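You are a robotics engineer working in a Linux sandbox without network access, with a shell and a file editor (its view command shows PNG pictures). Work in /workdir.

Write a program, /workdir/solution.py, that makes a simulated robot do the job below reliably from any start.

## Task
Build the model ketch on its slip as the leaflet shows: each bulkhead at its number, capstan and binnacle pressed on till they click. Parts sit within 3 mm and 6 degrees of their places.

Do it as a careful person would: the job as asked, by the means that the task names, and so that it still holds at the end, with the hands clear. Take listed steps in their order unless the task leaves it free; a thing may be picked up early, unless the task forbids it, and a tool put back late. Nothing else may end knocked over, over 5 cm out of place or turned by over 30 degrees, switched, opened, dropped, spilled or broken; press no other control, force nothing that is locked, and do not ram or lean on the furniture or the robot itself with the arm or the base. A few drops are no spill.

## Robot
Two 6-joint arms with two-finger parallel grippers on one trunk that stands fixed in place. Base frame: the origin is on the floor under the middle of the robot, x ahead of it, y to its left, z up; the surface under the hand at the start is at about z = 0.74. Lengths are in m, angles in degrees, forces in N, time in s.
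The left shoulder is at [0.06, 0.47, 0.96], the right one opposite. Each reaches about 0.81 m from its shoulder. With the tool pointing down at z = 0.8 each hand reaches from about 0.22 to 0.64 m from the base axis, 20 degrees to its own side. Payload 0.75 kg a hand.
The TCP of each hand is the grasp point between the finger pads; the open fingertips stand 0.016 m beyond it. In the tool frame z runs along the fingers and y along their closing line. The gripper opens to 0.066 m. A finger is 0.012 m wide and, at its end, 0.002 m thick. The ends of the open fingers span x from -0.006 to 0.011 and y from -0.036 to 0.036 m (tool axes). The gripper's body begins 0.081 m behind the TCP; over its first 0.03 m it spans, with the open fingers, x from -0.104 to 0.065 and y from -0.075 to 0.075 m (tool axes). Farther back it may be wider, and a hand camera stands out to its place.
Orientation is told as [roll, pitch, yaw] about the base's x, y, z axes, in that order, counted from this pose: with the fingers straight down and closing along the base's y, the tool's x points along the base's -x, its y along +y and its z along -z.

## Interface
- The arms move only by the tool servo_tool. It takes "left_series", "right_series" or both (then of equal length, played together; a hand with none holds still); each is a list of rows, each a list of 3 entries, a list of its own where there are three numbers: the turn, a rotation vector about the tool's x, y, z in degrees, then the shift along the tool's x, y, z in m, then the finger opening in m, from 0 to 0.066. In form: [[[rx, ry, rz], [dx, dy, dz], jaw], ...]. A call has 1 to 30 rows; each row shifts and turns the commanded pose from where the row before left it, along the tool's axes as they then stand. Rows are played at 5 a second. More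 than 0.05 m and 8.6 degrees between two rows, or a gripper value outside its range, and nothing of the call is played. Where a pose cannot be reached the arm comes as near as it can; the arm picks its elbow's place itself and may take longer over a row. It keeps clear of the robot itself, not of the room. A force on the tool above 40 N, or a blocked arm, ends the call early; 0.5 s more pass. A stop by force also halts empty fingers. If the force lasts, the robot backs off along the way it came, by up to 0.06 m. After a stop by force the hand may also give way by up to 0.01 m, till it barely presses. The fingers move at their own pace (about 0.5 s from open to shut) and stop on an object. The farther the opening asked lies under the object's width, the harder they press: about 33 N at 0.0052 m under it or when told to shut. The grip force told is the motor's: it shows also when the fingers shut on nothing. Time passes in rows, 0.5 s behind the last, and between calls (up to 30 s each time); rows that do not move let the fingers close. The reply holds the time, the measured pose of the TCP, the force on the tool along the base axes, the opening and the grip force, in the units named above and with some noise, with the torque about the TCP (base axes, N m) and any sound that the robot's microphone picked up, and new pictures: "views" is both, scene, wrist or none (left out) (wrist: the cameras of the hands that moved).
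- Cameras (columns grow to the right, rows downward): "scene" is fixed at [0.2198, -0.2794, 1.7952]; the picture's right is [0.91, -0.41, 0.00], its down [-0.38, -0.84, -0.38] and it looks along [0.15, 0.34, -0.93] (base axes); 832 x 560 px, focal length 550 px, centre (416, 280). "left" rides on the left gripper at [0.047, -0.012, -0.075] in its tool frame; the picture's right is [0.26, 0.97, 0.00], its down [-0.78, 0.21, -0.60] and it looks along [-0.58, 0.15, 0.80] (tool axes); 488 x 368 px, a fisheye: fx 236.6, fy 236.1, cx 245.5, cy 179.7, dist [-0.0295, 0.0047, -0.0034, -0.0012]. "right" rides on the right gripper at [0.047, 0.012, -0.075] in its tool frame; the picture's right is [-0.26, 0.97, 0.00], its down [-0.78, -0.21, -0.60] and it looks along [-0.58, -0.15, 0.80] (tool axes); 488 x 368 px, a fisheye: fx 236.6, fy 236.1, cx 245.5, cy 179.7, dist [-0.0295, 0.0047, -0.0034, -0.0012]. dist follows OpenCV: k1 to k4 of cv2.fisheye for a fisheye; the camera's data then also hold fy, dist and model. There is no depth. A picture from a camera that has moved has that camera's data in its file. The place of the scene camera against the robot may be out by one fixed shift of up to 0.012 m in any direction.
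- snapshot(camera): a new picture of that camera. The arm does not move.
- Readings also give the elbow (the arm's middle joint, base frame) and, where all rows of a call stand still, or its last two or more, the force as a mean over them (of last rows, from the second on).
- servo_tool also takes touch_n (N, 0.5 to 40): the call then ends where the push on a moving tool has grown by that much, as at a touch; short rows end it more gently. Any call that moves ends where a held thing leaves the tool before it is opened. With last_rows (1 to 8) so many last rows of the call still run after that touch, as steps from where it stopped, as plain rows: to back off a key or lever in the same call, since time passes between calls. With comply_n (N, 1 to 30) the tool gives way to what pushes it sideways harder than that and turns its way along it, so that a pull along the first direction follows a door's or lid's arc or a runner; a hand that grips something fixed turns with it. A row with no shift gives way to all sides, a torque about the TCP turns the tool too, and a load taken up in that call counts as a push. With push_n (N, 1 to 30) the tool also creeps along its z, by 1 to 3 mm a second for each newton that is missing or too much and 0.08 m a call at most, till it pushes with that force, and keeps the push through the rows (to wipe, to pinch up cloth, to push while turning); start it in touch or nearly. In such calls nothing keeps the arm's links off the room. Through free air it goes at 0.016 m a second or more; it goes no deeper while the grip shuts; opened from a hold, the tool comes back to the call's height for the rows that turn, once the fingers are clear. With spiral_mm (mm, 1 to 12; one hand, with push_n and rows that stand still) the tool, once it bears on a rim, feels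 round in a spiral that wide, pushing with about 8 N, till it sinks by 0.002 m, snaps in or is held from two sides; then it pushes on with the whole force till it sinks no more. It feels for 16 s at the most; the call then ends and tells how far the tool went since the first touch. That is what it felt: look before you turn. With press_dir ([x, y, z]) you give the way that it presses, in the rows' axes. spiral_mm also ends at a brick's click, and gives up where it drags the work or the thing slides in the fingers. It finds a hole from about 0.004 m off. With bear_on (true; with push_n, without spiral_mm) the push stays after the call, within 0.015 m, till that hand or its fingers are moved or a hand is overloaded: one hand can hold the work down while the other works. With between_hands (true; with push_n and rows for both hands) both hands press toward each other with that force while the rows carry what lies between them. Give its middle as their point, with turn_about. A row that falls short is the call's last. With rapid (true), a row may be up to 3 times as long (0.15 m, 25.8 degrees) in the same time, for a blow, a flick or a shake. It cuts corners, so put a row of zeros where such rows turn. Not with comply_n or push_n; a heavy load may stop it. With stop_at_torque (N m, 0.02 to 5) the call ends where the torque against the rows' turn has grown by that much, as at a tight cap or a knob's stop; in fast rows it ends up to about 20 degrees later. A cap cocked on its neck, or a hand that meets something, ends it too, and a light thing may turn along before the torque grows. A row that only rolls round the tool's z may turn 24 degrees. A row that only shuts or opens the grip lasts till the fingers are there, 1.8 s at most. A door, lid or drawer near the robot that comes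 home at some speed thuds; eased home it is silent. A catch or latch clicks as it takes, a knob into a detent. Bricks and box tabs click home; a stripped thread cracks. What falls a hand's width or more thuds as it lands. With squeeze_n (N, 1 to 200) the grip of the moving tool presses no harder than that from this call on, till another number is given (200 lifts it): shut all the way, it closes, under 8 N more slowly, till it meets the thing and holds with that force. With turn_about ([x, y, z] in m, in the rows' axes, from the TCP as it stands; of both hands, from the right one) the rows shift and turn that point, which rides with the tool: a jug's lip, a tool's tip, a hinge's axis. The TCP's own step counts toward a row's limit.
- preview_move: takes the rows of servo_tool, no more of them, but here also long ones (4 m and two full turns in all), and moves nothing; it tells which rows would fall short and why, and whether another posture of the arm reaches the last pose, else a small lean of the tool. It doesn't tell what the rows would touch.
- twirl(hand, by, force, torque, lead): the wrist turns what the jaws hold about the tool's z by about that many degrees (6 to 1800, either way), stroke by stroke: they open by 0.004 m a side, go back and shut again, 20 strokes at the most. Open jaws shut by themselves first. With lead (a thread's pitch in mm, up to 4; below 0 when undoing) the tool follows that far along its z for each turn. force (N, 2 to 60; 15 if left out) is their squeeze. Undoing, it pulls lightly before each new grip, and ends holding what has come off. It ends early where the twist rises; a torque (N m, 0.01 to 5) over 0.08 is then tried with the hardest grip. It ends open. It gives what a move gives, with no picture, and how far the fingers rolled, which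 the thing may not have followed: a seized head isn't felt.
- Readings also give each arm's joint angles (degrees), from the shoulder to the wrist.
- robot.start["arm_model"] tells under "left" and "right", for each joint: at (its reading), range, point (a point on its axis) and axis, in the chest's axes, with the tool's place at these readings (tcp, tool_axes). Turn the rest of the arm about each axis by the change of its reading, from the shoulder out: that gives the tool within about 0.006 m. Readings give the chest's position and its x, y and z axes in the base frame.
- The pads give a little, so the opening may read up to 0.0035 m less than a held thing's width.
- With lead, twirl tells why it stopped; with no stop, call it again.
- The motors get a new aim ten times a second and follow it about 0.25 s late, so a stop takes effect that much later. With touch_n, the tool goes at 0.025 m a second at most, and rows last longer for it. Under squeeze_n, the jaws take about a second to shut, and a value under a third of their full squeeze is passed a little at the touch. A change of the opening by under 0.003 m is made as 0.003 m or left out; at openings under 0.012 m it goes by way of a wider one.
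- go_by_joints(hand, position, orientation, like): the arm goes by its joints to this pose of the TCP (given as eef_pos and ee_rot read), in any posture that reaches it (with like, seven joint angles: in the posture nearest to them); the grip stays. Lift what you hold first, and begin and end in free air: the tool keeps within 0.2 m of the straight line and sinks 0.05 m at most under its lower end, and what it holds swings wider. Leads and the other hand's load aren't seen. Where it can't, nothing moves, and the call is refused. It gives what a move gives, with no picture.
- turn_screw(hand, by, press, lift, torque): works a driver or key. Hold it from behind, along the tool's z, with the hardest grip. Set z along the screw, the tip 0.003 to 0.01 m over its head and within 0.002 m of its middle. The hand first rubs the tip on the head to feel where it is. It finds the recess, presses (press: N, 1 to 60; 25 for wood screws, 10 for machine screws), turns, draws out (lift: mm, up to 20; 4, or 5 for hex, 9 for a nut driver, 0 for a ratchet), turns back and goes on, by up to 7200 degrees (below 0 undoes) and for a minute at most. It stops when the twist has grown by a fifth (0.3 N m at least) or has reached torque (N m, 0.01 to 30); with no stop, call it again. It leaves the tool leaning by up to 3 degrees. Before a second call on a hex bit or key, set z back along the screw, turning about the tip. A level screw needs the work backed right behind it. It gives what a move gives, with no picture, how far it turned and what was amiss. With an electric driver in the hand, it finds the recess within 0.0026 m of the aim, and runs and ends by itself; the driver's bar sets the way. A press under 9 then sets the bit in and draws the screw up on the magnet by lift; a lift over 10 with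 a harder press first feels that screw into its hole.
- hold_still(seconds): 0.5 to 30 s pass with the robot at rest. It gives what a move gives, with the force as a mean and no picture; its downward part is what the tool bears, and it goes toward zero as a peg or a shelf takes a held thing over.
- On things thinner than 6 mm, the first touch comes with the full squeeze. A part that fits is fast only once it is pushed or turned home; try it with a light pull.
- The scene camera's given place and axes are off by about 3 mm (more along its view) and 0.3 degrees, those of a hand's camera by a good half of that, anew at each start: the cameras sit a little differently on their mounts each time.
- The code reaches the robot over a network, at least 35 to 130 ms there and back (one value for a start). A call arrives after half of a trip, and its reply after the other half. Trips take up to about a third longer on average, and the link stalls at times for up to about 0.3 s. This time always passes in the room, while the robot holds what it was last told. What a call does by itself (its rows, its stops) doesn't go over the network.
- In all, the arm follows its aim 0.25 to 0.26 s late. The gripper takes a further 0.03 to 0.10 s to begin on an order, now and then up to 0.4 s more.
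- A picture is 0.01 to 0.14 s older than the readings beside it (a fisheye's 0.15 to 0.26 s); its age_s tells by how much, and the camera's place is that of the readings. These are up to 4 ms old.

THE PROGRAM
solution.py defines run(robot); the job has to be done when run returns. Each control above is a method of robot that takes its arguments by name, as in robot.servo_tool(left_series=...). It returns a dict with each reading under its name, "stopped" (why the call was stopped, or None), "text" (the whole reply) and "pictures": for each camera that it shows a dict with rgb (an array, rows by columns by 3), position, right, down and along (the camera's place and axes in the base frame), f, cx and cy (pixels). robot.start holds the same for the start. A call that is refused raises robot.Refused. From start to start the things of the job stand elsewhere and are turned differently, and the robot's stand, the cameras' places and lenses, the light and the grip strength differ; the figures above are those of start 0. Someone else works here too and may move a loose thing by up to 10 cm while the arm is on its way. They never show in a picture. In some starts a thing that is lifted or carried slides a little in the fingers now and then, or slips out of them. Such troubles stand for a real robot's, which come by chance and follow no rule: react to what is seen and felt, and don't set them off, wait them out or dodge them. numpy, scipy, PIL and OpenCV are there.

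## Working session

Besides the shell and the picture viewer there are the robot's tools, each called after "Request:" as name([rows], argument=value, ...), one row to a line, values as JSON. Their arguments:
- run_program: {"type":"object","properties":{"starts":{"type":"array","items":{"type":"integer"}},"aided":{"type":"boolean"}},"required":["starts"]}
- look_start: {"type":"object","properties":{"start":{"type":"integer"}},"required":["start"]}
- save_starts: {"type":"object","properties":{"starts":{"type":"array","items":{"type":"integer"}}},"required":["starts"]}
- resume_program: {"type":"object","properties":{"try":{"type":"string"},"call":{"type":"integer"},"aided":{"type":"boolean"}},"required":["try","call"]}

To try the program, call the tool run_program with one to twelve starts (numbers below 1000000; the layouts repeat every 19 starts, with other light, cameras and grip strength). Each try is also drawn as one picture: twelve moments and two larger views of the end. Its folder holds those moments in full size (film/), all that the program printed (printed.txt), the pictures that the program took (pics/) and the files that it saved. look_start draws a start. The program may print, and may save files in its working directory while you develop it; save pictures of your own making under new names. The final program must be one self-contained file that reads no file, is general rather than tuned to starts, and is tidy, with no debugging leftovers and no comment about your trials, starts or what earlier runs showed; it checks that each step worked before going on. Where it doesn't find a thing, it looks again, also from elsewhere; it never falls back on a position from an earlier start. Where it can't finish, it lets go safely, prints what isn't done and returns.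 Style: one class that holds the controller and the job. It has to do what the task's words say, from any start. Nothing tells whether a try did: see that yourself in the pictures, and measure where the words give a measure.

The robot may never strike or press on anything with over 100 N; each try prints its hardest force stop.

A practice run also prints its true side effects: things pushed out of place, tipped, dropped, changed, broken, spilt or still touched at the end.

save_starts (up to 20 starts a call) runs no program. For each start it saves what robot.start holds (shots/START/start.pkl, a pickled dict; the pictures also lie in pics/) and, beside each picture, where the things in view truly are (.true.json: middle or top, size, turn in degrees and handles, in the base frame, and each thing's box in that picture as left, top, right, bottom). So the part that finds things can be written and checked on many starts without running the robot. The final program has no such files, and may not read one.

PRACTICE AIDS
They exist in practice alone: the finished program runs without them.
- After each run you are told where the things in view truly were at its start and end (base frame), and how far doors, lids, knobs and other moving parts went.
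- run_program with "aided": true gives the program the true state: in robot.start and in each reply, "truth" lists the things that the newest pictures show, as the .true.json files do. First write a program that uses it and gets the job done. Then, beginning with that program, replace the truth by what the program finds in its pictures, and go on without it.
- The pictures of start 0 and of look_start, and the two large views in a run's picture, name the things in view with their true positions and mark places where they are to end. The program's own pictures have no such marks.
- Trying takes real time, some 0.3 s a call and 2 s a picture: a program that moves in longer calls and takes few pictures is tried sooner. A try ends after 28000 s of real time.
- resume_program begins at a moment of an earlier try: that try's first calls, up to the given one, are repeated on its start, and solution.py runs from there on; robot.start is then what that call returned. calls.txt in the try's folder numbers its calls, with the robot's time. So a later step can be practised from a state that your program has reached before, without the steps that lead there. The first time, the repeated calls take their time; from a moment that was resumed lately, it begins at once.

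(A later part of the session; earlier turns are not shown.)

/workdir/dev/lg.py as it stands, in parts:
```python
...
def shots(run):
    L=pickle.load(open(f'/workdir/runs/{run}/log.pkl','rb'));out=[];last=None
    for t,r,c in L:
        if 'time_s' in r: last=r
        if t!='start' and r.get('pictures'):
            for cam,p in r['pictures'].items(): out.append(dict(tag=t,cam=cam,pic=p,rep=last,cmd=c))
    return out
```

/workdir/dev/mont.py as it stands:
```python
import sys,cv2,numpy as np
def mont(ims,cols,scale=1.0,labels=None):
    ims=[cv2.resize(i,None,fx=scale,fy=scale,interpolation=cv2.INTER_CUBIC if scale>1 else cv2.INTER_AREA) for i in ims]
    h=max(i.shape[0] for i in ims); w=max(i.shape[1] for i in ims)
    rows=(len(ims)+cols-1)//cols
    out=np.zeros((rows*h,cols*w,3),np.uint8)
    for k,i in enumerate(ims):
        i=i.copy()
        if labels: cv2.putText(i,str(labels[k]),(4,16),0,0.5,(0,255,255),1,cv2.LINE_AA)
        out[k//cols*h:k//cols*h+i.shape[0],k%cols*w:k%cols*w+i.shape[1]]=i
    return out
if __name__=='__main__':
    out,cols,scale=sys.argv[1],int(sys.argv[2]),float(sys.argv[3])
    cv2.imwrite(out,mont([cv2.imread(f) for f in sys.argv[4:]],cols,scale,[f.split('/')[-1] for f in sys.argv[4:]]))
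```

```bash
cd /workdir && cat src/world.py dev/tools.py dev/shapes.py
```

```text
class KetchBuilder:
    """Builds the ketch: keeps an estimate of the arms, cameras and things, plans the moves and does the job."""

    def __init__(self, robot):
        self.robot = robot
        self.cov = np.zeros((0, 0))
        self.nodes = []
        self.arms = {name: self.add_arm(name) for name in ('left', 'right')}
        self.read(robot.start)
        self.scene = self.add_node(name='scene', arm=None, gain=np.ones(3))
        self.put(self.scene, None, make_view(robot.start['pictures']['scene']).told, 8 * MM, 0.3 * DEG)
        self.things = {name: self.add_node(name=name, known=False, **kind) for name, kind in make_kit().items()}

    # ------------------------------------------------------------ the estimate
    # Cameras and things hang on an arm, on one another or on the room. One Kalman filter holds the errors of them all
    # and of the arms' joint readings, so every picture of a known thing also calibrates the arm that took it.

    def add_node(self, size=6, **fields):
        slots = np.arange(size) + len(self.cov)
        self.cov = np.pad(self.cov, (0, size))
        self.nodes.append(Record(slots=slots, parent=None, local=np.eye(4), **fields))
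        return self.nodes[-1]

    def add_arm(self, name):
        start = self.robot.start
        model, chest = start['arm_model'][name], np.array(start['chest position'])
        arm = self.add_node(12, name=name, shoulder=chest + model['point'][1], errors=np.zeros((2, 6)), q=None,
                            aim=None, jaw=WIDEST, held=None)
        self.cov[arm.slots, arm.slots] = np.r_[JOINT_OFFSETS, JOINT_WOBBLE] ** 2
        arm.mount = inverse(pose(chest + model['tcp'], model['tool_axes'])) @ make_view(start['pictures'][name]).told
        arm.camera = self.add_node(name=name, arm=arm, gain=np.ones(3))
        self.put(arm.camera, arm, arm.mount, 1.5 * MM, 0.2 * DEG)
        return arm

    def read(self, reply):
        """Take in the readings of a reply."""
        for name, arm in self.arms.items():
            self.set_joints(arm, read_pose(reply[name + '_eef_pos'], reply[name + '_ee_rot']))
            arm.width = reply[name + '_width']
        self.reply = reply

    def set_joints(self, arm, tool):
        """The part of a joint's error that depends on the posture is forgotten as the arm moves."""
        q = solve_joints(arm.shoulder, tool)
        kept = 1.0 if arm.q is None else np.exp(-np.linalg.norm(q - arm.q) / (60 * DEG))
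        slots = arm.slots[6:]
        self.cov[slots] *= kept
        self.cov[:, slots] *= kept
        self.cov[slots, slots] += (1 - kept ** 2) * JOINT_WOBBLE ** 2
        arm.errors[1] *= kept
        arm.q = q

    @staticmethod
    def joints(arm):
        """The true joint angles."""
        return arm.q + arm.errors.sum(0)

    def place(self, node):
        if node is None:
            return np.eye(4)
        if hasattr(node, 'shoulder'):
            return arm_frames(node.shoulder, self.joints(node)).tool
        return self.place(node.parent) @ node.local

    def put(self, node, parent, local, shift, angle):
        """Start a node's estimate afresh; shift and angle are its standard deviations in the parent's axes."""
        node.parent, node.local, node.known = parent, local, True
        self.cov[node.slots] = self.cov[:, node.slots] = 0
        self.cov[node.slots, node.slots] = np.r_[np.broadcast_to(shift, 3), np.broadcast_to(angle, 3)] ** 2

    def loosen(self, node, shift, angle):
        self.cov[node.slots, node.slots] += np.r_[np.broadcast_to(shift, 3), np.broadcast_to(angle, 3)] ** 2

    def motions(self, node, point):
        """How each of the filter's errors shifts and turns a point that rides on the node."""
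        out = np.zeros((6, len(self.cov)))
        while node is not None:
            if hasattr(node, 'shoulder'):
                frames = arm_frames(node.shoulder, self.joints(node))
                out[:, node.slots] = np.tile(np.c_[np.cross(frames.axes, point - frames.points), frames.axes].T, 2)
            else:
                axes = self.place(node.parent)[:3, :3]
                out[:3, node.slots[:3]] = out[3:, node.slots[3:]] = axes
                out[:3, node.slots[3:]] = np.cross(axes.T, point - self.place(node)[:3, 3]).T
            node = node.parent
        return out

    def relative(self, node, base):
        """The node's pose in the frame of the base, and its derivative by the filter's errors."""
        here, there = self.place(node), self.place(base)
        motions = self.motions(node, here[:3, 3]) - self.motions(base, here[:3, 3])
        return inverse(there) @ here, np.kron(np.eye(2), there[:3, :3].T) @ motions

    def correct(self, errors):
        for node in self.nodes:
            if hasattr(node, 'shoulder'):
                node.errors += errors[node.slots].reshape(2, 6)
            else:
                node.local = nudged(node.local, errors[node.slots])

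    # ------------------------------------------------------------ looking

    def obstacles(self, but=()):
        """The known things and their poses."""
        return [(thing.shape, self.place(thing)) for thing in self.things.values()
                if thing.known and not any(thing is other for other in but)]

    def take_view(self, camera, picture):
        view = make_view(picture)
        view.camera = camera
        if camera.arm:
            self.set_joints(camera.arm, view.told @ inverse(camera.arm.mount))
        return view

    def set_screens(self, view):
        """Bring the view's pose up to date and note what the hands hide in it."""
        view.pose = self.place(view.camera)
        view.screens = [(hand_screen(arm.width, arm is view.camera.arm), inverse(view.pose) @ self.place(arm))
                        for arm in self.arms.values()]

    def measure(self, view, thing, least=0.5):
        """Fit a thing to a picture and, if it fits, let the filter learn from it."""
        for final in (False, True):
            self.set_screens(view)
            prior, motions = self.relative(thing, view.camera)
            cov = motions @ self.cov @ motions.T + np.diag(MODEL_ERROR ** 2)
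            others = [(shape, inverse(view.pose) @ place) for shape, place in self.obstacles([thing])]
            fit = match_shape(view, thing.shape, prior, np.linalg.cholesky(cov), others)
            fit.good = fit.count >= 15 and fit.share >= least
            if not fit.good:
                return fit
            gain, step = self.cov @ motions.T @ np.linalg.inv(cov), difference(fit.pose, prior)
            self.correct(gain @ step)
            if final or np.linalg.norm(step[3:]) < 1.5 * DEG:
                self.cov -= gain @ (cov - fit.cov) @ gain.T
                self.cov = (self.cov + self.cov.T) / 2
                return fit
import sys,pickle,json,time
sys.path[:0]=['/workdir/src','/workdir/dev']
from lib import *
from mont import mont
from lg import shots
np.set_printoptions(precision=3,suppress=True,linewidth=170)
def rectify(view,T,u,v,level,axes=(X,Y,Z),res=5,grid=10):
    """T: object pose in camera frame; u,v ranges in mm; v runs upward"""
    uu,vv=np.meshgrid(np.arange(u[0],u[1],1/res),np.arange(v[1],v[0],-1/res))
    P=(uu[...,None]*axes[0]+vv[...,None]*axes[1]+level*axes[2])*MM
    px=project(view,apply(T,P)).astype(np.float32)
    im=cv2.remap(view.rgb[:,:,::-1],px,None,cv2.INTER_CUBIC)
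    return im
def gridify(im,u,v,res,grid=10):
    im=np.ascontiguousarray(im.astype(np.uint8));o=im.copy()
    for a in range(int(np.ceil(u[0]/grid))*grid,int(u[1]),grid):
        x=int(round((a-u[0])*res));cv2.line(o,(x,0),(x,im.shape[0]),(255,255,0),1)
    for a in range(int(np.ceil(v[0]/grid))*grid,int(v[1]),grid):
        y=int(round((v[1]-a)*res));cv2.line(o,(0,y),(im.shape[1],y),(255,255,0),1)
    im=cv2.addWeighted(im,.7,o,.3,0)
    for a in range(int(np.ceil(u[0]/grid))*grid,int(u[1]),grid):
        cv2.putText(im,str(a),(int((a-u[0])*res)+1,12),0,.38,(255,0,255),1,cv2.LINE_AA)
    for a in range(int(np.ceil(v[0]/grid))*grid,int(v[1]),grid):
        cv2.putText(im,str(a),(1,int((v[1]-a)*res)-1),0,.38,(255,0,255),1,cv2.LINE_AA)
    return im
def overlay(view,items,scale=2,crop=None,spacing=3.0):
    im=cv2.resize(view.rgb[:,:,::-1],None,fx=scale,fy=scale,interpolation=cv2.INTER_CUBIC)
    for k,(sh,T) in enumerate(items):
        e=edge_points(view,sh,T,[o for j,o in enumerate(items) if j!=k],spacing=spacing,apart=0)
        for p in e.pixels:
            cv2.circle(im,tuple(((p+.5)*scale*16-8).astype(int)),16,[(0,255,0),(255,0,255),(255,255,0),(0,0,255)][k%4],-1,cv2.LINE_AA,4)
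    if crop is not None:
        x0,y0,x1,y1=[int(c*scale) for c in crop]; im=im[max(y0,0):y1,max(x0,0):x1]
    return im
def bundle(make,par,obs,free,iters=4,reach=2,verbose=True,spacing=3.0,fixpose=False):
    """obs: list of Record(view,pose[,others]); make(par)->shape; per-view free pose; shared shape parameters"""
    for it in range(iters):
        sh=make(par);alt=[make({**par,k:par[k]+0.02}) for k in free]
        H=np.eye(len(free))/3.0**2;g=np.zeros(len(free));back=[];res=[]
        for o in obs:
            v=o.view;T=o.pose
            e=edge_points(v,sh,T,getattr(o,'others',()),spacing,apart=min(3.0,1.1*spacing))
            if len(e.points)<8: back.append(None);continue
            off,w=find_edges(v,e.pixels,e.normal,reach);w=w/(1+(off/(0.25*reach))**2)**2
            seen=apply(T,e.points);G=edge_gradients(v,seen,e.normal)
            Jp=np.c_[G,np.cross(seen-T[:3,3],G)]
            pt=lambda s:s.a[e.edge]+e.share[:,None]*(s.b-s.a)[e.edge]
            Js=np.stack([np.sum(((pt(a)-e.points)@T[:3,:3].T)*G,1)/0.02 for a in alt],1) if free else np.zeros((len(w),0))
            A=Jp.T@(Jp*w[:,None])+np.diag([1e4]*3+[1e2]*3)*(1e9 if fixpose else 1);B=Jp.T@(Js*w[:,None]);b=Jp.T@(w*off)
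            if hasattr(o,'prior'): W=np.diag(.5**2/o.sigma**2);A=A+W;b=b+W@difference(o.prior,T)
            Ai=np.linalg.inv(A);H+=Js.T@(Js*w[:,None])-B.T@Ai@B;g+=Js.T@(w*off)-B.T@Ai@b;back.append((Ai,B,b));res.append(off[w>0.1])
        d=np.linalg.solve(H,g)
        for k,x in zip(free,d): par[k]+=x
        for o,bk in zip(obs,back):
            if bk: o.pose=nudged(o.pose,bk[0]@(bk[2]-bk[1]@d))
    res=np.concatenate(res)
    if verbose: print('rms %.3f n %d'%(res.std(),len(res)),' '.join('%s=%.2f(%.2f)'%(k,par[k],s*.3) for k,s in zip(free,np.sqrt(np.diag(np.linalg.inv(H))))))
    return par
# finger mask from the per-pixel maximum over many pictures
def still_mask(S):
    m=np.percentile(np.array([s['pic']['rgb'].max(2) for s in S]),85,axis=0)<105
    return m
from kin import rpy,fk,ik,qread
def finger_screen(w):
    ps=[]
    for s in(-1,1):
        for pts in ([(x,y,h) for h,xs,ys in((-21,(-4,8),(-1,3)),(0,(-12,11),(0,11)),(30,(-26,17),(2,27)),(48,(-31,19),(3,31))) for x in xs for y in ys],
                    [(x,y,h) for h,xs in((29,(10,18)),(38,(10,28)),(50,(10,28)),(58,(10,23))) for x in xs for y in(3,31)],
                    [(x,y,h) for x in(-28,23) for y in(4,32) for h in(46,80)]):
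            ps.append(screen([(x,s*(y+w/2/MM),-h) for x,y,h in pts]))
    ps.append(screen([(x,y,-h) for x in(-38,25) for y in(-76,76) for h in(69,100)]))
    return join(*ps)
def hand_view(s):
    v=make_view(s['pic']);h=s['cam'];r=s['rep']
    v.tool=inverse(v.pose)@pose(r[h+'_eef_pos'],rpy(*r[h+'_ee_rot']));v.w=r[h+'_width']
    v.screens=[(finger_screen(v.w),v.tool)]
    return v
def show_mask(v):
    px=np.stack(np.meshgrid(np.arange(488),np.arange(368)),-1).reshape(-1,2)
    sh,T=v.screens[0];B=inverse(T)
    m=hidden(sh,B[:3,3],apply(B,pixel_rays(v,px)*.5)).reshape(368,488)
    im=v.rgb[:,:,::-1].copy();im[m&(cv2.erode(m.astype(np.uint8),np.ones((3,3)))==0)]=(0,255,0);return im
CAL={('005_start7','left'):([1.94,-0.824,0.262,-4.808,0.376,2.711],[0.92,0.256,1.525,0.176,0.021,0.124])}
def calibrated(run,s):
    v=hand_view(s);h=s['cam'];d=pickle.load(open(f'/workdir/runs/{run}/log.pkl','rb'))[0][1];am=d['arm_model'][h]
    M=inverse(pose(np.array(am['tcp'])+[0,0,.96],np.array(am['tool_axes'])))@make_view(d['pictures'][h]).told
    t=v.told@inverse(M);v.q=ik(h,t[:3,3],t[:3,:3]);v.M=M
    if (run,h) in CAL:
        o,m=map(np.array,CAL[run,h]);v.pose=pose(*fk(h,v.q+o*DEG))@nudged(M,np.r_[m[:3]*MM,m[3:]*DEG])
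    return v
class Replay:
    def __init__(s,run): s.start=pickle.load(open(f'/workdir/runs/{run}/log.pkl','rb'))[0][1]
def replay_view(K,s):
    K.read(s['rep']);cam=K.scene if s['cam']=='scene' else K.arms[s['cam']].camera
    v=K.take_view(cam,s['pic']);K.set_screens(v);return v
from tools import *
def pin(x,z,p,k): return lathe([(p[k+'r'],z),(p[k+'r'],p[k+'z']-2.5),(p[k+'t'],p[k+'z'])],x,0,12,True)
def deck(p):
    side=[(p['x0'],p['w0'])]+[(x,p['w%d'%(7-k)]) for k,x in enumerate(STATIONS[::-1])]+[(137,p['w8']),(p['x9'],p['w9'])]
    t=p['t']
    ps=[prism(side+[(x,-y) for x,y in side[::-1]],0,t),box(p['h0'],p['h1'],-p['hy'],p['hy'],t,p['hz'])]
    ps+=[mark(circle(p[k],0,p[r]),t) for k,r in(('a','ar'),('b','br'),('c','cr'),('d','cr'))]
    ps+=[pin(p['c1'],t,p,'c_'),pin(p['c2'],t,p,'c_'),pin(p['d1'],p['hz'],p,'d_'),pin(p['d2'],p['hz'],p,'d_')]
    return join(*ps)
DECK=dict(x0=-155.,w0=29.5,w1=25.,w2=40.,w3=49.,w4=53.,w5=51.,w6=45.,w7=35.,w8=12.5,x9=149.,w9=2.5,t=4.,h0=-1.,h1=36.,hy=14.,hz=16.,a=-115.,ar=2.9,b=95.,br=3.6,c=-73.,d=53.,cr=5.4,
  c1=-49.,c2=-27.,d1=7.,d2=28.,c_r=2.8,c_z=13.,c_t=1.3,d_r=2.5,d_z=24.,d_t=1.2)
def capstan(p): return lathe([(p['r0'],0),(p['r0'],p['z1']),(p['r2'],p['z2']),(p['r3'],p['z3']),(p['r4'],p['z4']),(p['r4'],p['z5'])])
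CAPSTAN=dict(r0=11.,z1=3.,r2=7.2,z2=9.,r3=7.,z3=18.,r4=10.6,z4=20.,z5=26.)
def binnacle(p): return lathe([(p['r0'],0),(p['r0'],p['z1']),(p['r2'],p['z2']),(p['r2'],p['z3']),(p['r4'],p['z3']+.5),(p['r4'],p['z5']),(p['r6'],30),(p['r7'],p['z7'])])
BINNACLE=dict(r0=9.,z1=3.,r2=7.,z2=6.,z3=20.,r4=9.,z5=26.,r6=7.,r7=3.5,z7=32.)
def dinghy(p):
    def ring(a,b,z,e):
        t=np.arange(24)*np.pi/12;x=np.cos(t);return np.c_[a*x,b*np.sign(np.sin(t))*(1-x*x)**e,np.full(24,z)]
    return join(loft([ring(p['a0'],p['b0'],0,p['e']),ring(p['a1'],p['b1'],6,p['e']),ring(p['a2'],p['b2'],11,p['e']),ring(p['a3'],p['b3'],p['z3'],p['e'])],True),box(-p['kl'],p['kl'],-p['kw'],p['kw'],p['z3'],p['kz']))
DINGHY=dict(a0=23.5,b0=12.5,a1=23.3,b1=12.,a2=22.3,b2=10.,a3=21.,b3=6.,z3=14.5,kl=21.,kw=.7,kz=16.,e=.75)
def cabin(p): return join(box(-p['a'],p['a'],-p['b'],p['b'],0,p['z1']),box(-p['A'],p['A'],-p['B'],p['B'],p['z1'],p['z2']))
CABIN=dict(a=20.5,b=18.5,z1=23.,A=22.5,B=20.5,z2=26.)
def mast(p):
    return join(lathe([(p['r0'],0),(p['r1'],60),(p['r2'],p['c']),(p['r3'],p['top'])],count=16),lathe([(p['cr'],p['c']-p['ch']),(p['cr'],p['c']+p['ch'])],count=16))
SHORT=dict(r0=5.,r1=5.,r2=4.5,c=105.,r3=3.5,top=136.,cr=8.3,ch=1.5);TALL=dict(SHORT,c=142.,top=186.)
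def crop_of(o,sh,m=12):
    px=project(o.view,apply(o.pose,sh.a));return (*(px.min(0)-m),*(px.max(0)+m))
def sheet(sh,obs,size=300,cols=6):
    ims=[]
    for o in obs:
        c=crop_of(o,sh);s=size/max(c[2]-c[0],c[3]-c[1]);s=min(s,8)
        im=overlay(o.view,[(sh,o.pose)],s,c,spacing=2.5)
        if im.size: ims.append(im[:size,:size])
    return mont(ims,cols)
```

```bash
cd /workdir && cat dev/base1.py dev/lg.py dev/mont.py dev/e8.py dev/e9.py; ls runs v | head -120
```

```text
import numpy as np
from scipy.spatial.transform import Rotation as Rot
R0=np.diag([-1.,1,-1])
def rpy(r,p,y): return Rot.from_euler('xyz',[r,p,y],degrees=True).as_matrix()@R0
def Rz(a): c,s=np.cos(a),np.sin(a); return np.array([[c,-s,0],[s,c,0],[0,0,1.]])
def Ry(a): c,s=np.cos(a),np.sin(a); return np.array([[c,0,s],[0,1.,0],[-s,0,c]])
# q: 6 joints, sign convention of the right arm (left: j1,j4,j6 negated)
SH={'left':np.array([.06,.47,.96]),'right':np.array([.06,-.47,.96])}
def qread(rep,h):
    q=np.radians(np.delete(rep[h+'_joint angles'],2))
    return q*np.array([-1,1,1,-1,1,-1]) if h=='left' else q
def fk(h,q,frames=False):
    p=SH[h].copy();R=Rz(q[0]);fr=[(p.copy(),R[:,2])]
    R=R@Ry(q[1]);fr.append((p.copy(),R[:,1]));p=p+R@[.05955,0,.3]
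    R=R@Ry(q[2]);fr.append((p.copy(),R[:,1]));p=p+R@[0,0,.3]
    R=R@Rz(q[3]);fr.append((p.copy(),R[:,2]))
    R=R@Ry(q[4]);fr.append((p.copy(),R[:,1]))
    R=R@Rz(q[5]);fr.append((p.copy(),R[:,2]));p=p+R@[0,0,.1997]
    return (p,R,fr) if frames else (p,R)
def jac(h,q):
    p,R,fr=fk(h,q,True)
    return np.array([np.r_[np.cross(a,p-o),a] for o,a in fr]).T
L1=np.hypot(.05955,.3);A1=np.arctan2(.05955,.3)
def ik(h,p,R):
    w=p-R[:,2]*.1997-SH[h];q1=np.arctan2(w[1],w[0]);r=np.hypot(w[0],w[1]);d=np.hypot(r,w[2])
    if d>L1+.3: return None
    a=np.arccos((L1**2+d*d-.09)/(2*L1*d));b=np.arccos((d*d-L1**2-.09)/(2*L1*.3))
    q2=np.arctan2(r,w[2])-a-A1;q3=b+A1
    M=(Rz(q1)@Ry(q2+q3)).T@R
    return np.array([q1,q2,q3,np.arctan2(M[1,2],M[0,2]),np.arccos(M[2,2]),np.arctan2(M[2,1],-M[2,0])])
import pickle, time, cv2, os, sys
class X:
    def __init__(s,robot):
        s.r=robot; s.last=robot.start; s.log=[]
        s.cmd={h:s.meas(h) for h in('left','right')}
        s.jaw={h:0.066 for h in('left','right')}
        s.keep('start',robot.start)
        s.T={t['name']+(str(t['size'][1]) if t['name']=='bulkhead' else ''):t for t in robot.start.get('truth',[])}
    def meas(s,h): return np.array(s.last[h+'_eef_pos']),rpy(*s.last[h+'_ee_rot'])
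    def keep(s,tag,rep):
        s.log.append((tag,dict(rep),{h:(s.cmd[h][0].copy(),s.cmd[h][1].copy()) for h in s.cmd}))
    def save(s): pickle.dump(s.log,open('log.pkl','wb'))
    def rows(s,h,p,R,jaw,step=0.03,ang=7):
        p0,Ra=s.cmd[h]; rv=Rot.from_matrix(Ra.T@R).as_rotvec(degrees=True)
        n=int(max(1,np.ceil(np.linalg.norm(p-p0)/step),np.ceil(np.linalg.norm(rv)/ang)))
        out=[];Rc=Ra
        for i in range(n):
            out.append([(rv/n).tolist(),(Rc.T@(p-p0)/n).tolist(),jaw]); Rc=Rc@Rot.from_rotvec(rv/n,degrees=True).as_matrix()
        return out
    def go(s,h,p,R,jaw=None,step=0.03,ang=7,tag='',still=0,**kw):
        p=np.array(p,float); jaw=s.jaw[h] if jaw is None else jaw; s.jaw[h]=jaw
        q=ik(h,p,R)
        if q is None or q[1]>np.radians(68) or q[2]<np.radians(25): print('unreachable',tag,p); return None
        rows=s.rows(h,p,R,jaw,step,ang)+[[[0,0,0],[0,0,0],jaw]]*still
        for i in range(0,len(rows),30):
            s.last=s.r.servo_tool(**{h+'_series':rows[i:i+30]},**kw)
        s.cmd[h]=(p,R); m,Rm=s.meas(h)
        extra=[l for l in s.last['text'].split('\n') if not l.startswith(('left_','right_','chest','time_s')) and 'joints allow' not in l]
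        print(tag,h,'t',s.last['time_s'],'cmd',p.round(4),'err',((m-p)*1000).round(1),Rot.from_matrix(Rm@R.T).as_rotvec(degrees=True).round(1),'F',s.last[h+'_wrist_force'],'w',s.last[h+'_width'],s.last['stopped'],extra)
        s.keep(tag,s.last)
        if any('reach' in e for e in extra) or s.last['stopped']: s.cmd[h]=(m,Rm)
        return s.last
    def snap(s,c,tag=''):
        rep=s.r.snapshot(camera=c); s.keep(tag+':'+c,rep); return rep
    def shot(s,h,p,R,tag='',**kw):
        if s.go(h,p,R,still=2,tag=tag,**kw): s.snap(h,tag)
import pickle,numpy as np,cv2,sys
def shots(run):
    L=pickle.load(open(f'/workdir/runs/{run}/log.pkl','rb'));out=[];last=None
    for t,r,c in L:
        if 'time_s' in r: last=r
        if t!='start' and r.get('pictures'):
            for cam,p in r['pictures'].items(): out.append(dict(tag=t,cam=cam,pic=p,rep=last,cmd=c))
    return out
import sys,cv2,numpy as np
def mont(ims,cols,scale=1.0,labels=None):
    ims=[cv2.resize(i,None,fx=scale,fy=scale,interpolation=cv2.INTER_CUBIC if scale>1 else cv2.INTER_AREA) for i in ims]
    h=max(i.shape[0] for i in ims); w=max(i.shape[1] for i in ims)
    rows=(len(ims)+cols-1)//cols
    out=np.zeros((rows*h,cols*w,3),np.uint8)
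    for k,i in enumerate(ims):
        i=i.copy()
        if labels: cv2.putText(i,str(labels[k]),(4,16),0,0.5,(0,255,255),1,cv2.LINE_AA)
        out[k//cols*h:k//cols*h+i.shape[0],k%cols*w:k%cols*w+i.shape[1]]=i
    return out
if __name__=='__main__':
    out,cols,scale=sys.argv[1],int(sys.argv[2]),float(sys.argv[3])
    cv2.imwrite(out,mont([cv2.imread(f) for f in sys.argv[4:]],cols,scale,[f.split('/')[-1] for f in sys.argv[4:]]))
def run(robot):
    x=X(robot);rng=np.random.default_rng(2);D=np.pi/180;out={}
    for h,p,e in(('left',[0.42,0.05,0.95],(0,-35,0)),('right',[0.40,0.0,0.97],(0,-20,50)),('left',[0.42,0.44,0.95],(0,-20,90))):
        r=robot.go_by_joints(hand=h,position=p,orientation=list(e));x.last=r
        x.cmd[h]=(np.array(p),rpy(*e));R=rpy(*e)
        def send(*poses):
            rows=[]
            for P,Rr in poses: rows+=x.rows(h,P,Rr,0.066,0.045,8);x.cmd[h]=(P,Rr)
            x.last=robot.servo_tool(**{h+'_series':rows});return x.meas(h)[0]
        def up(q):
            k=0.5*np.sin(q[1])+0.5
            return np.array([.15,-.2,-.1,.1,.1,.1])*D,np.array([-.12,-1.7-1.7*np.sin(max(q[1],0)),-.7,-.15,-.15,-.15])*D
        for strat in(1,2,3,4):
            for trial in range(5):
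                goal=np.array(p)+rng.normal(size=3)*[.01,.01,.003];qg=ik(h,goal,R);errs=[]
                hi,lo=up(qg);s=np.sign(ik(h,goal-[0,0,.01],R)-qg+1e-9);s[0]=1
                send((goal+[0,0,.05],R))
                qc=qg+np.where(s>0,hi,lo)
                back=-s*(hi-lo+np.array([.3,.5,.3,.5,.5,1.2])*D)
                m=send(fk(h,qc+back),fk(h,qc))
                if strat in(2,4): way=s.copy()
                for it in range(5):
                    errs.append(np.linalg.norm((m-goal)[:2])*1000)
                    if it==2: goal=goal+rng.normal(size=3)*[.0012,.0012,0];errs.append(np.linalg.norm((m-goal)[:2])*1000)
                    P,Rc=x.cmd[h];d=goal-m
                    if strat==1: m=send((P+d*[1,1,0]-[0,0,.0007],Rc))
                    if strat==3:
                        qc=ik(h,P+d,Rc);m=send(fk(h,qc+back),fk(h,qc))
                    if strat in(2,4):
                        qm=ik(h,*x.meas(h));qc=ik(h,P,Rc)
                        if strat==2: dq=np.linalg.solve(jac(h,qm),np.r_[d[:2],0,0,0,0])
                        else: dq=np.r_[np.linalg.solve(jac(h,qm)[:3,:3],np.r_[d[:2],0]),0,0,0]
                        down=np.linalg.solve(jac(h,qm),np.r_[0,0,-1,0,0,0]) if strat==2 else np.r_[np.linalg.solve(jac(h,qm)[:3,:3],[0,0,-1]),0,0,0]
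                        dq=dq+down*max(0,-dq[1]/down[1]);dq[1]=max(dq[1],0)
                        new=np.where(np.abs(dq)>.02*D,np.sign(dq),way);qc=qc+dq+(new-way)/2*(hi-lo)*.8;way=new
                        m=send(fk(h,qc+[0,0,0,0,0,1.5*D]),fk(h,qc))
                errs.append(np.linalg.norm((m-goal)[:2])*1000);dz=(m-goal)[2]*1000
                P,Rc=x.cmd[h];m2=send((P-[0,0,.004],Rc),(P-[0,0,.008],Rc))
                out.setdefault((h,p[1],strat),[]).append(errs+[dz,np.linalg.norm((m2-m)[:2])*1000,(m2-m)[2]*1000])
        robot.go_by_joints(hand=h,position=[0.3,0.45 if h=='left' else -.45,1.0],orientation=[0,0,0])
    np.set_printoptions(precision=1,suppress=True,linewidth=150)
    with open('out.txt','w') as f:
        for k,v in out.items(): print(k,'rms',np.sqrt(np.mean(np.square(v),0)),'max',np.abs(v).max(0),file=f)
    print('\n'*3000)
def run(robot):
    x=X(robot);rng=np.random.default_rng(2);D=np.pi/180;out={};f=open('out.txt','w');np.set_printoptions(precision=1,suppress=True,linewidth=170)
    for h,p,e in(('left',[0.42,0.05,0.89],(0,-35,0)),('right',[0.40,0.0,0.89],(0,-20,50)),('left',[0.42,0.44,0.85],(0,-20,90)),('right',[0.40,0.12,0.90],(0,-60,50))):
        r=robot.go_by_joints(hand=h,position=[p[0]-.03,p[1]+.08*(1 if h=='left' else -1),p[2]+.07],orientation=list(e));x.last=r
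        x.cmd[h]=(np.array([p[0]-.03,p[1]+.08*(1 if h=='left' else -1),p[2]+.07]),rpy(*e));R=rpy(*e)
        def send(*poses,step=0.02):
            rows=[]
            for P in poses: rows+=x.rows(h,P,R,0.066,step,8);x.cmd[h]=(P,R)
            x.last=robot.servo_tool(**{h+'_series':rows})
            if 'reach' in x.last['text']: print('REACH',file=f)
            return x.meas(h)[0]
        for trial in range(8):
            goal=np.array(p)+rng.normal(size=3)*[.006,.006,.002];qg=ik(h,goal,R);errs=[]
            J=jac(h,qg);dn=np.linalg.solve(J,np.r_[0,0,-1,0,0,0]);rad=np.array([np.cos(qg[0]),np.sin(qg[0]),0]);tan=np.array([-rad[1],rad[0],0])
            side=rad*np.sign(dn[2])-tan;Z=np.array([0,0,1.])
            a=goal+side*.007+Z*.04
            m=send(a,a,goal+side*.003+Z*.016)
            for it in range(6):
                d=goal-m;errs.append((d@rad*1e3,d@tan*1e3,d[2]*1e3));lat=d*[1,1,0]
                m=send(x.cmd[h][0]+lat*(0.8 if it<2 else 1.0)*(it<4)-Z*(.003 if it<4 else .004))
            d=goal-m;errs.append((d@rad*1e3,d@tan*1e3,d[2]*1e3))
            out.setdefault((h,p[1],round(dn[2]/dn[1],2)),[]).append(errs)
        robot.go_by_joints(hand=h,position=[0.3,0.45 if h=='left' else -.45,1.0],orientation=[0,0,0])
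    for k,v in out.items():
        v=np.array(v);print(k,file=f)
        for i,n in enumerate(('rad','tan','z')): print('  ',n,'mean',v[...,i].mean(0),'sd',v[...,i].std(0),file=f)
    f.close();print('\n'*3000)
runs:
002_start0
004_start0
004_start19
005_start0
005_start7
006_start0
007_start0
008_start0
008_start7
009_start7
010_start0
011_start0
012_start0

v:
a.png
b.png
c.png
list.txt
m0.png
m1.png
m2.png
m3.png
m4.png
```

View /workdir/start0/pics/000_scene.png

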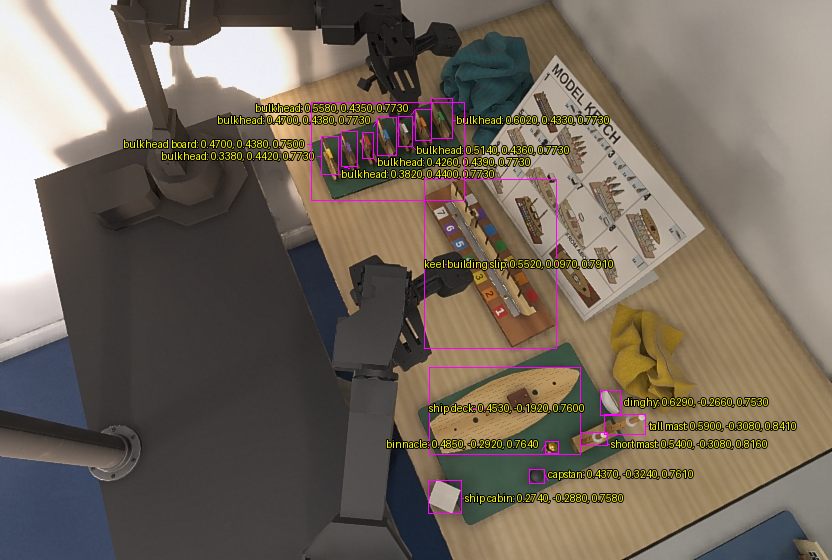

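```bash
cd /workdir && ls runs/002_start0/pics runs/005_start7/pics | head -150 | tr '\n' ' '; python3 -c "
import sys;sys.path.insert(0,'dev')
from lg import shots
for r in ('002_start0','005_start0','005_start7'):
    print(r,[(i,s['tag'],s['cam']) for i,s in enumerate(shots(r))])
"
```

```text
runs/002_start0/pics: 000_left.json 000_left.png 000_right.json 000_right.png 000_scene.json 000_scene.png 002_right.json 002_right.png 004_left.json 004_left.png 007_left.json 007_left.png 009_left.json 009_left.png 011_left.json 011_left.png 014_left.json 014_left.png 017_left.json 017_left.png 021_left.json 021_left.png 025_left.json 025_left.png 029_left.json 029_left.png 033_right.json 033_right.png 035_right.json 035_right.png 037_right.json 037_right.png 040_right.json 040_right.png 042_right.json 042_right.png 046_right.json 046_right.png 048_scene.json 048_scene.png  runs/005_start7/pics: 000_left.json 000_left.png 000_right.json 000_right.png 000_scene.json 000_scene.png 003_scene.json 003_scene.png 006_left.json 006_left.png 008_left.json 008_left.png 011_left.json 011_left.png 013_left.json 013_left.png 015_left.json 015_left.png 018_left.json 018_left.png 020_left.json 020_left.png 022_left.json 022_left.png 024_left.json 024_left.png 027_left.json 027_left.png 029_left.json 029_left.png 031_left.json 031_left.png 034_left.json 034_left.png 036_left.json 036_left.png 038_left.json 038_left.png 040_left.json 040_left.png 043_left.json 043_left.png 045_left.json 045_left.png 047_left.json 047_left.png 050_left.json 050_left.png 052_left.json 052_left.png 054_left.json 054_left.png 057_left.json 057_left.png 059_left.json 059_left.png 061_left.json 061_left.png 064_left.json 064_left.png 068_left.json 068_left.png 070_left.json 070_left.png 072_left.json 072_left.png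 075_left.json 075_left.png 077_left.json 077_left.png 079_left.json 079_left.png 082_left.json 082_left.png 084_left.json 084_left.png 086_left.json 086_left.png 089_left.json 089_left.png 094_right.json 094_right.png 096_right.json 096_right.png 099_right.json 099_right.png 101_right.json 101_right.png 103_right.json 103_right.png 105_right.json 105_right.png 108_right.json 108_right.png 110_right.json 110_right.png 112_right.json 112_right.png 115_right.json 115_right.png 117_right.json 117_right.png 121_right.json 121_right.png 123_right.json 123_right.png 125_right.json 002_start0 [(0, ':right', 'right'), (1, 'leaf:left', 'left'), (2, 'leaf:left', 'left'), (3, 'slip:left', 'left'), (4, 'slip:left', 'left'), (5, 'slip:left', 'left'), (6, 'slipside:left', 'left'), (7, 'slipend:left', 'left'), (8, 'rack:left', 'left'), (9, 'rack:left', 'left'), (10, 'parts:right', 'right'), (11, 'parts:right', 'right'), (12, 'parts:right', 'right'), (13, 'parts:right', 'right'), (14, 'parts:right', 'right'), (15, 'masts:right', 'right'), (16, ':scene', 'scene')]
005_start0 [(0, ':scene', 'scene'), (1, 'slip:left', 'left'), (2, 'slip:left', 'left'), (3, 'slip:left', 'left'), (4, 'slip:left', 'left'), (5, 'slip:left', 'left'), (6, 'slip:left', 'left'), (7, 'slip:left', 'left'), (8, 'slip:left', 'left'), (9, 'slip:left', 'left'), (10, 'slip:left', 'left'), (11, 'slip:left', 'left'), (12, 'slip:left', 'left'), (13, 'slip:left', 'left'), (14, 'slip:left', 'left'), (15, 'slip:left', 'left'), (16, 'slip:right', 'right'), (17, 'slip:right', 'right'), (18, 'slip:right', 'right'), (19, 'slip:right', 'right'), (20, 'slip:right', 'right'), (21, 'slip:right', 'right')]
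005_start7 [(0, ':scene', 'scene'), (1, 'slip:left', 'left'), (2, 'slip:left', 'left'), (3, 'slip:left', 'left'), (4, 'slip:left', 'left'), (5, 'slip:left', 'left'), (6, 'slip:left', 'left'), (7, 'slip:left', 'left'), (8, 'slip:left', 'left'), (9, 'slip:left', 'left'), (10, 'slip:left', 'left'), (11, 'slip:left', 'left'), (12, 'slip:left', 'left'), (13, 'slip:left', 'left'), (14, 'slip:left', 'left'), (15, 'slip:left', 'left'), (16, 'slip:left', 'left'), (17, 'slip:left', 'left'), (18, 'slip:left', 'left'), (19, 'slip:left', 'left'), (20, 'slip:left', 'left'), (21, 'slip:left', 'left'), (22, 'slip:left', 'left'), (23, 'slip:left', 'left'), (24, 'slip:left', 'left'), (25, 'slip:left', 'left'), (26, 'slip:left', 'left'), (27, 'rack:left', 'left'), (28, 'rack:left', 'left'), (29, 'rack:left', 'left'), (30, 'rack:left', 'left'), (31, 'rack:left', 'left'), (32, 'rack:left', 'left'), (33, 'rack:left', 'left'), (34, 'rack:left', 'left'), (35, 'rack:left', 'left'), (36, 'rack:left', 'left'), (37, 'deck:right', 'right'), (38, 'deck:right', 'right'), (39, 'deck:right', 'right'), (40, 'deck:right', 'right'), (41, 'deck:right', 'right'), (42, 'deck:right', 'right'), (43, 'deck:right', 'right'), (44, 'deck:right', 'right'), (45, 'deck:right', 'right'), (46, 'deck:right', 'right'), (47, 'deck:right', 'right'), (48, 'dinghy:right', 'right'), (49, 'dinghy:right', 'right'), (50, 'dinghy:right', 'right'), (51, 'dinghy:right', 'right'), (52, 'cabin:right', 'right'), (53, 'cabin:right', 'right'), (54, 'cabin:right', 'right'), (55, 'cabin:right', 'right'), (56, 'caps:right', 'right'), (57, 'caps:right', 'right'), (58, 'caps:right', 'right'), (59, 'mast:right', 'right'), (60, 'mast:right', 'right'), (61, 'mast:right', 'right')]
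```

```bash
cd /workdir && python3 -c "
import sys;sys.path.insert(0,'dev')
from lg import shots
from mont import mont
import cv2
S=shots('002_start0')
cv2.imwrite('v/a.png',mont([S[i]['pic']['rgb'][:,:,::-1] for i in (1,2)],2,2.0))
S=shots('005_start7')
cv2.imwrite('v/b.png',mont([S[i]['pic']['rgb'][:,:,::-1] for i in (27,29,31,34,38,44,49,53,57,59,10,20)],4,1.0,[27,29,31,34,38,44,49,53,57,59,10,20]))
"
```

```text
(no output)
```

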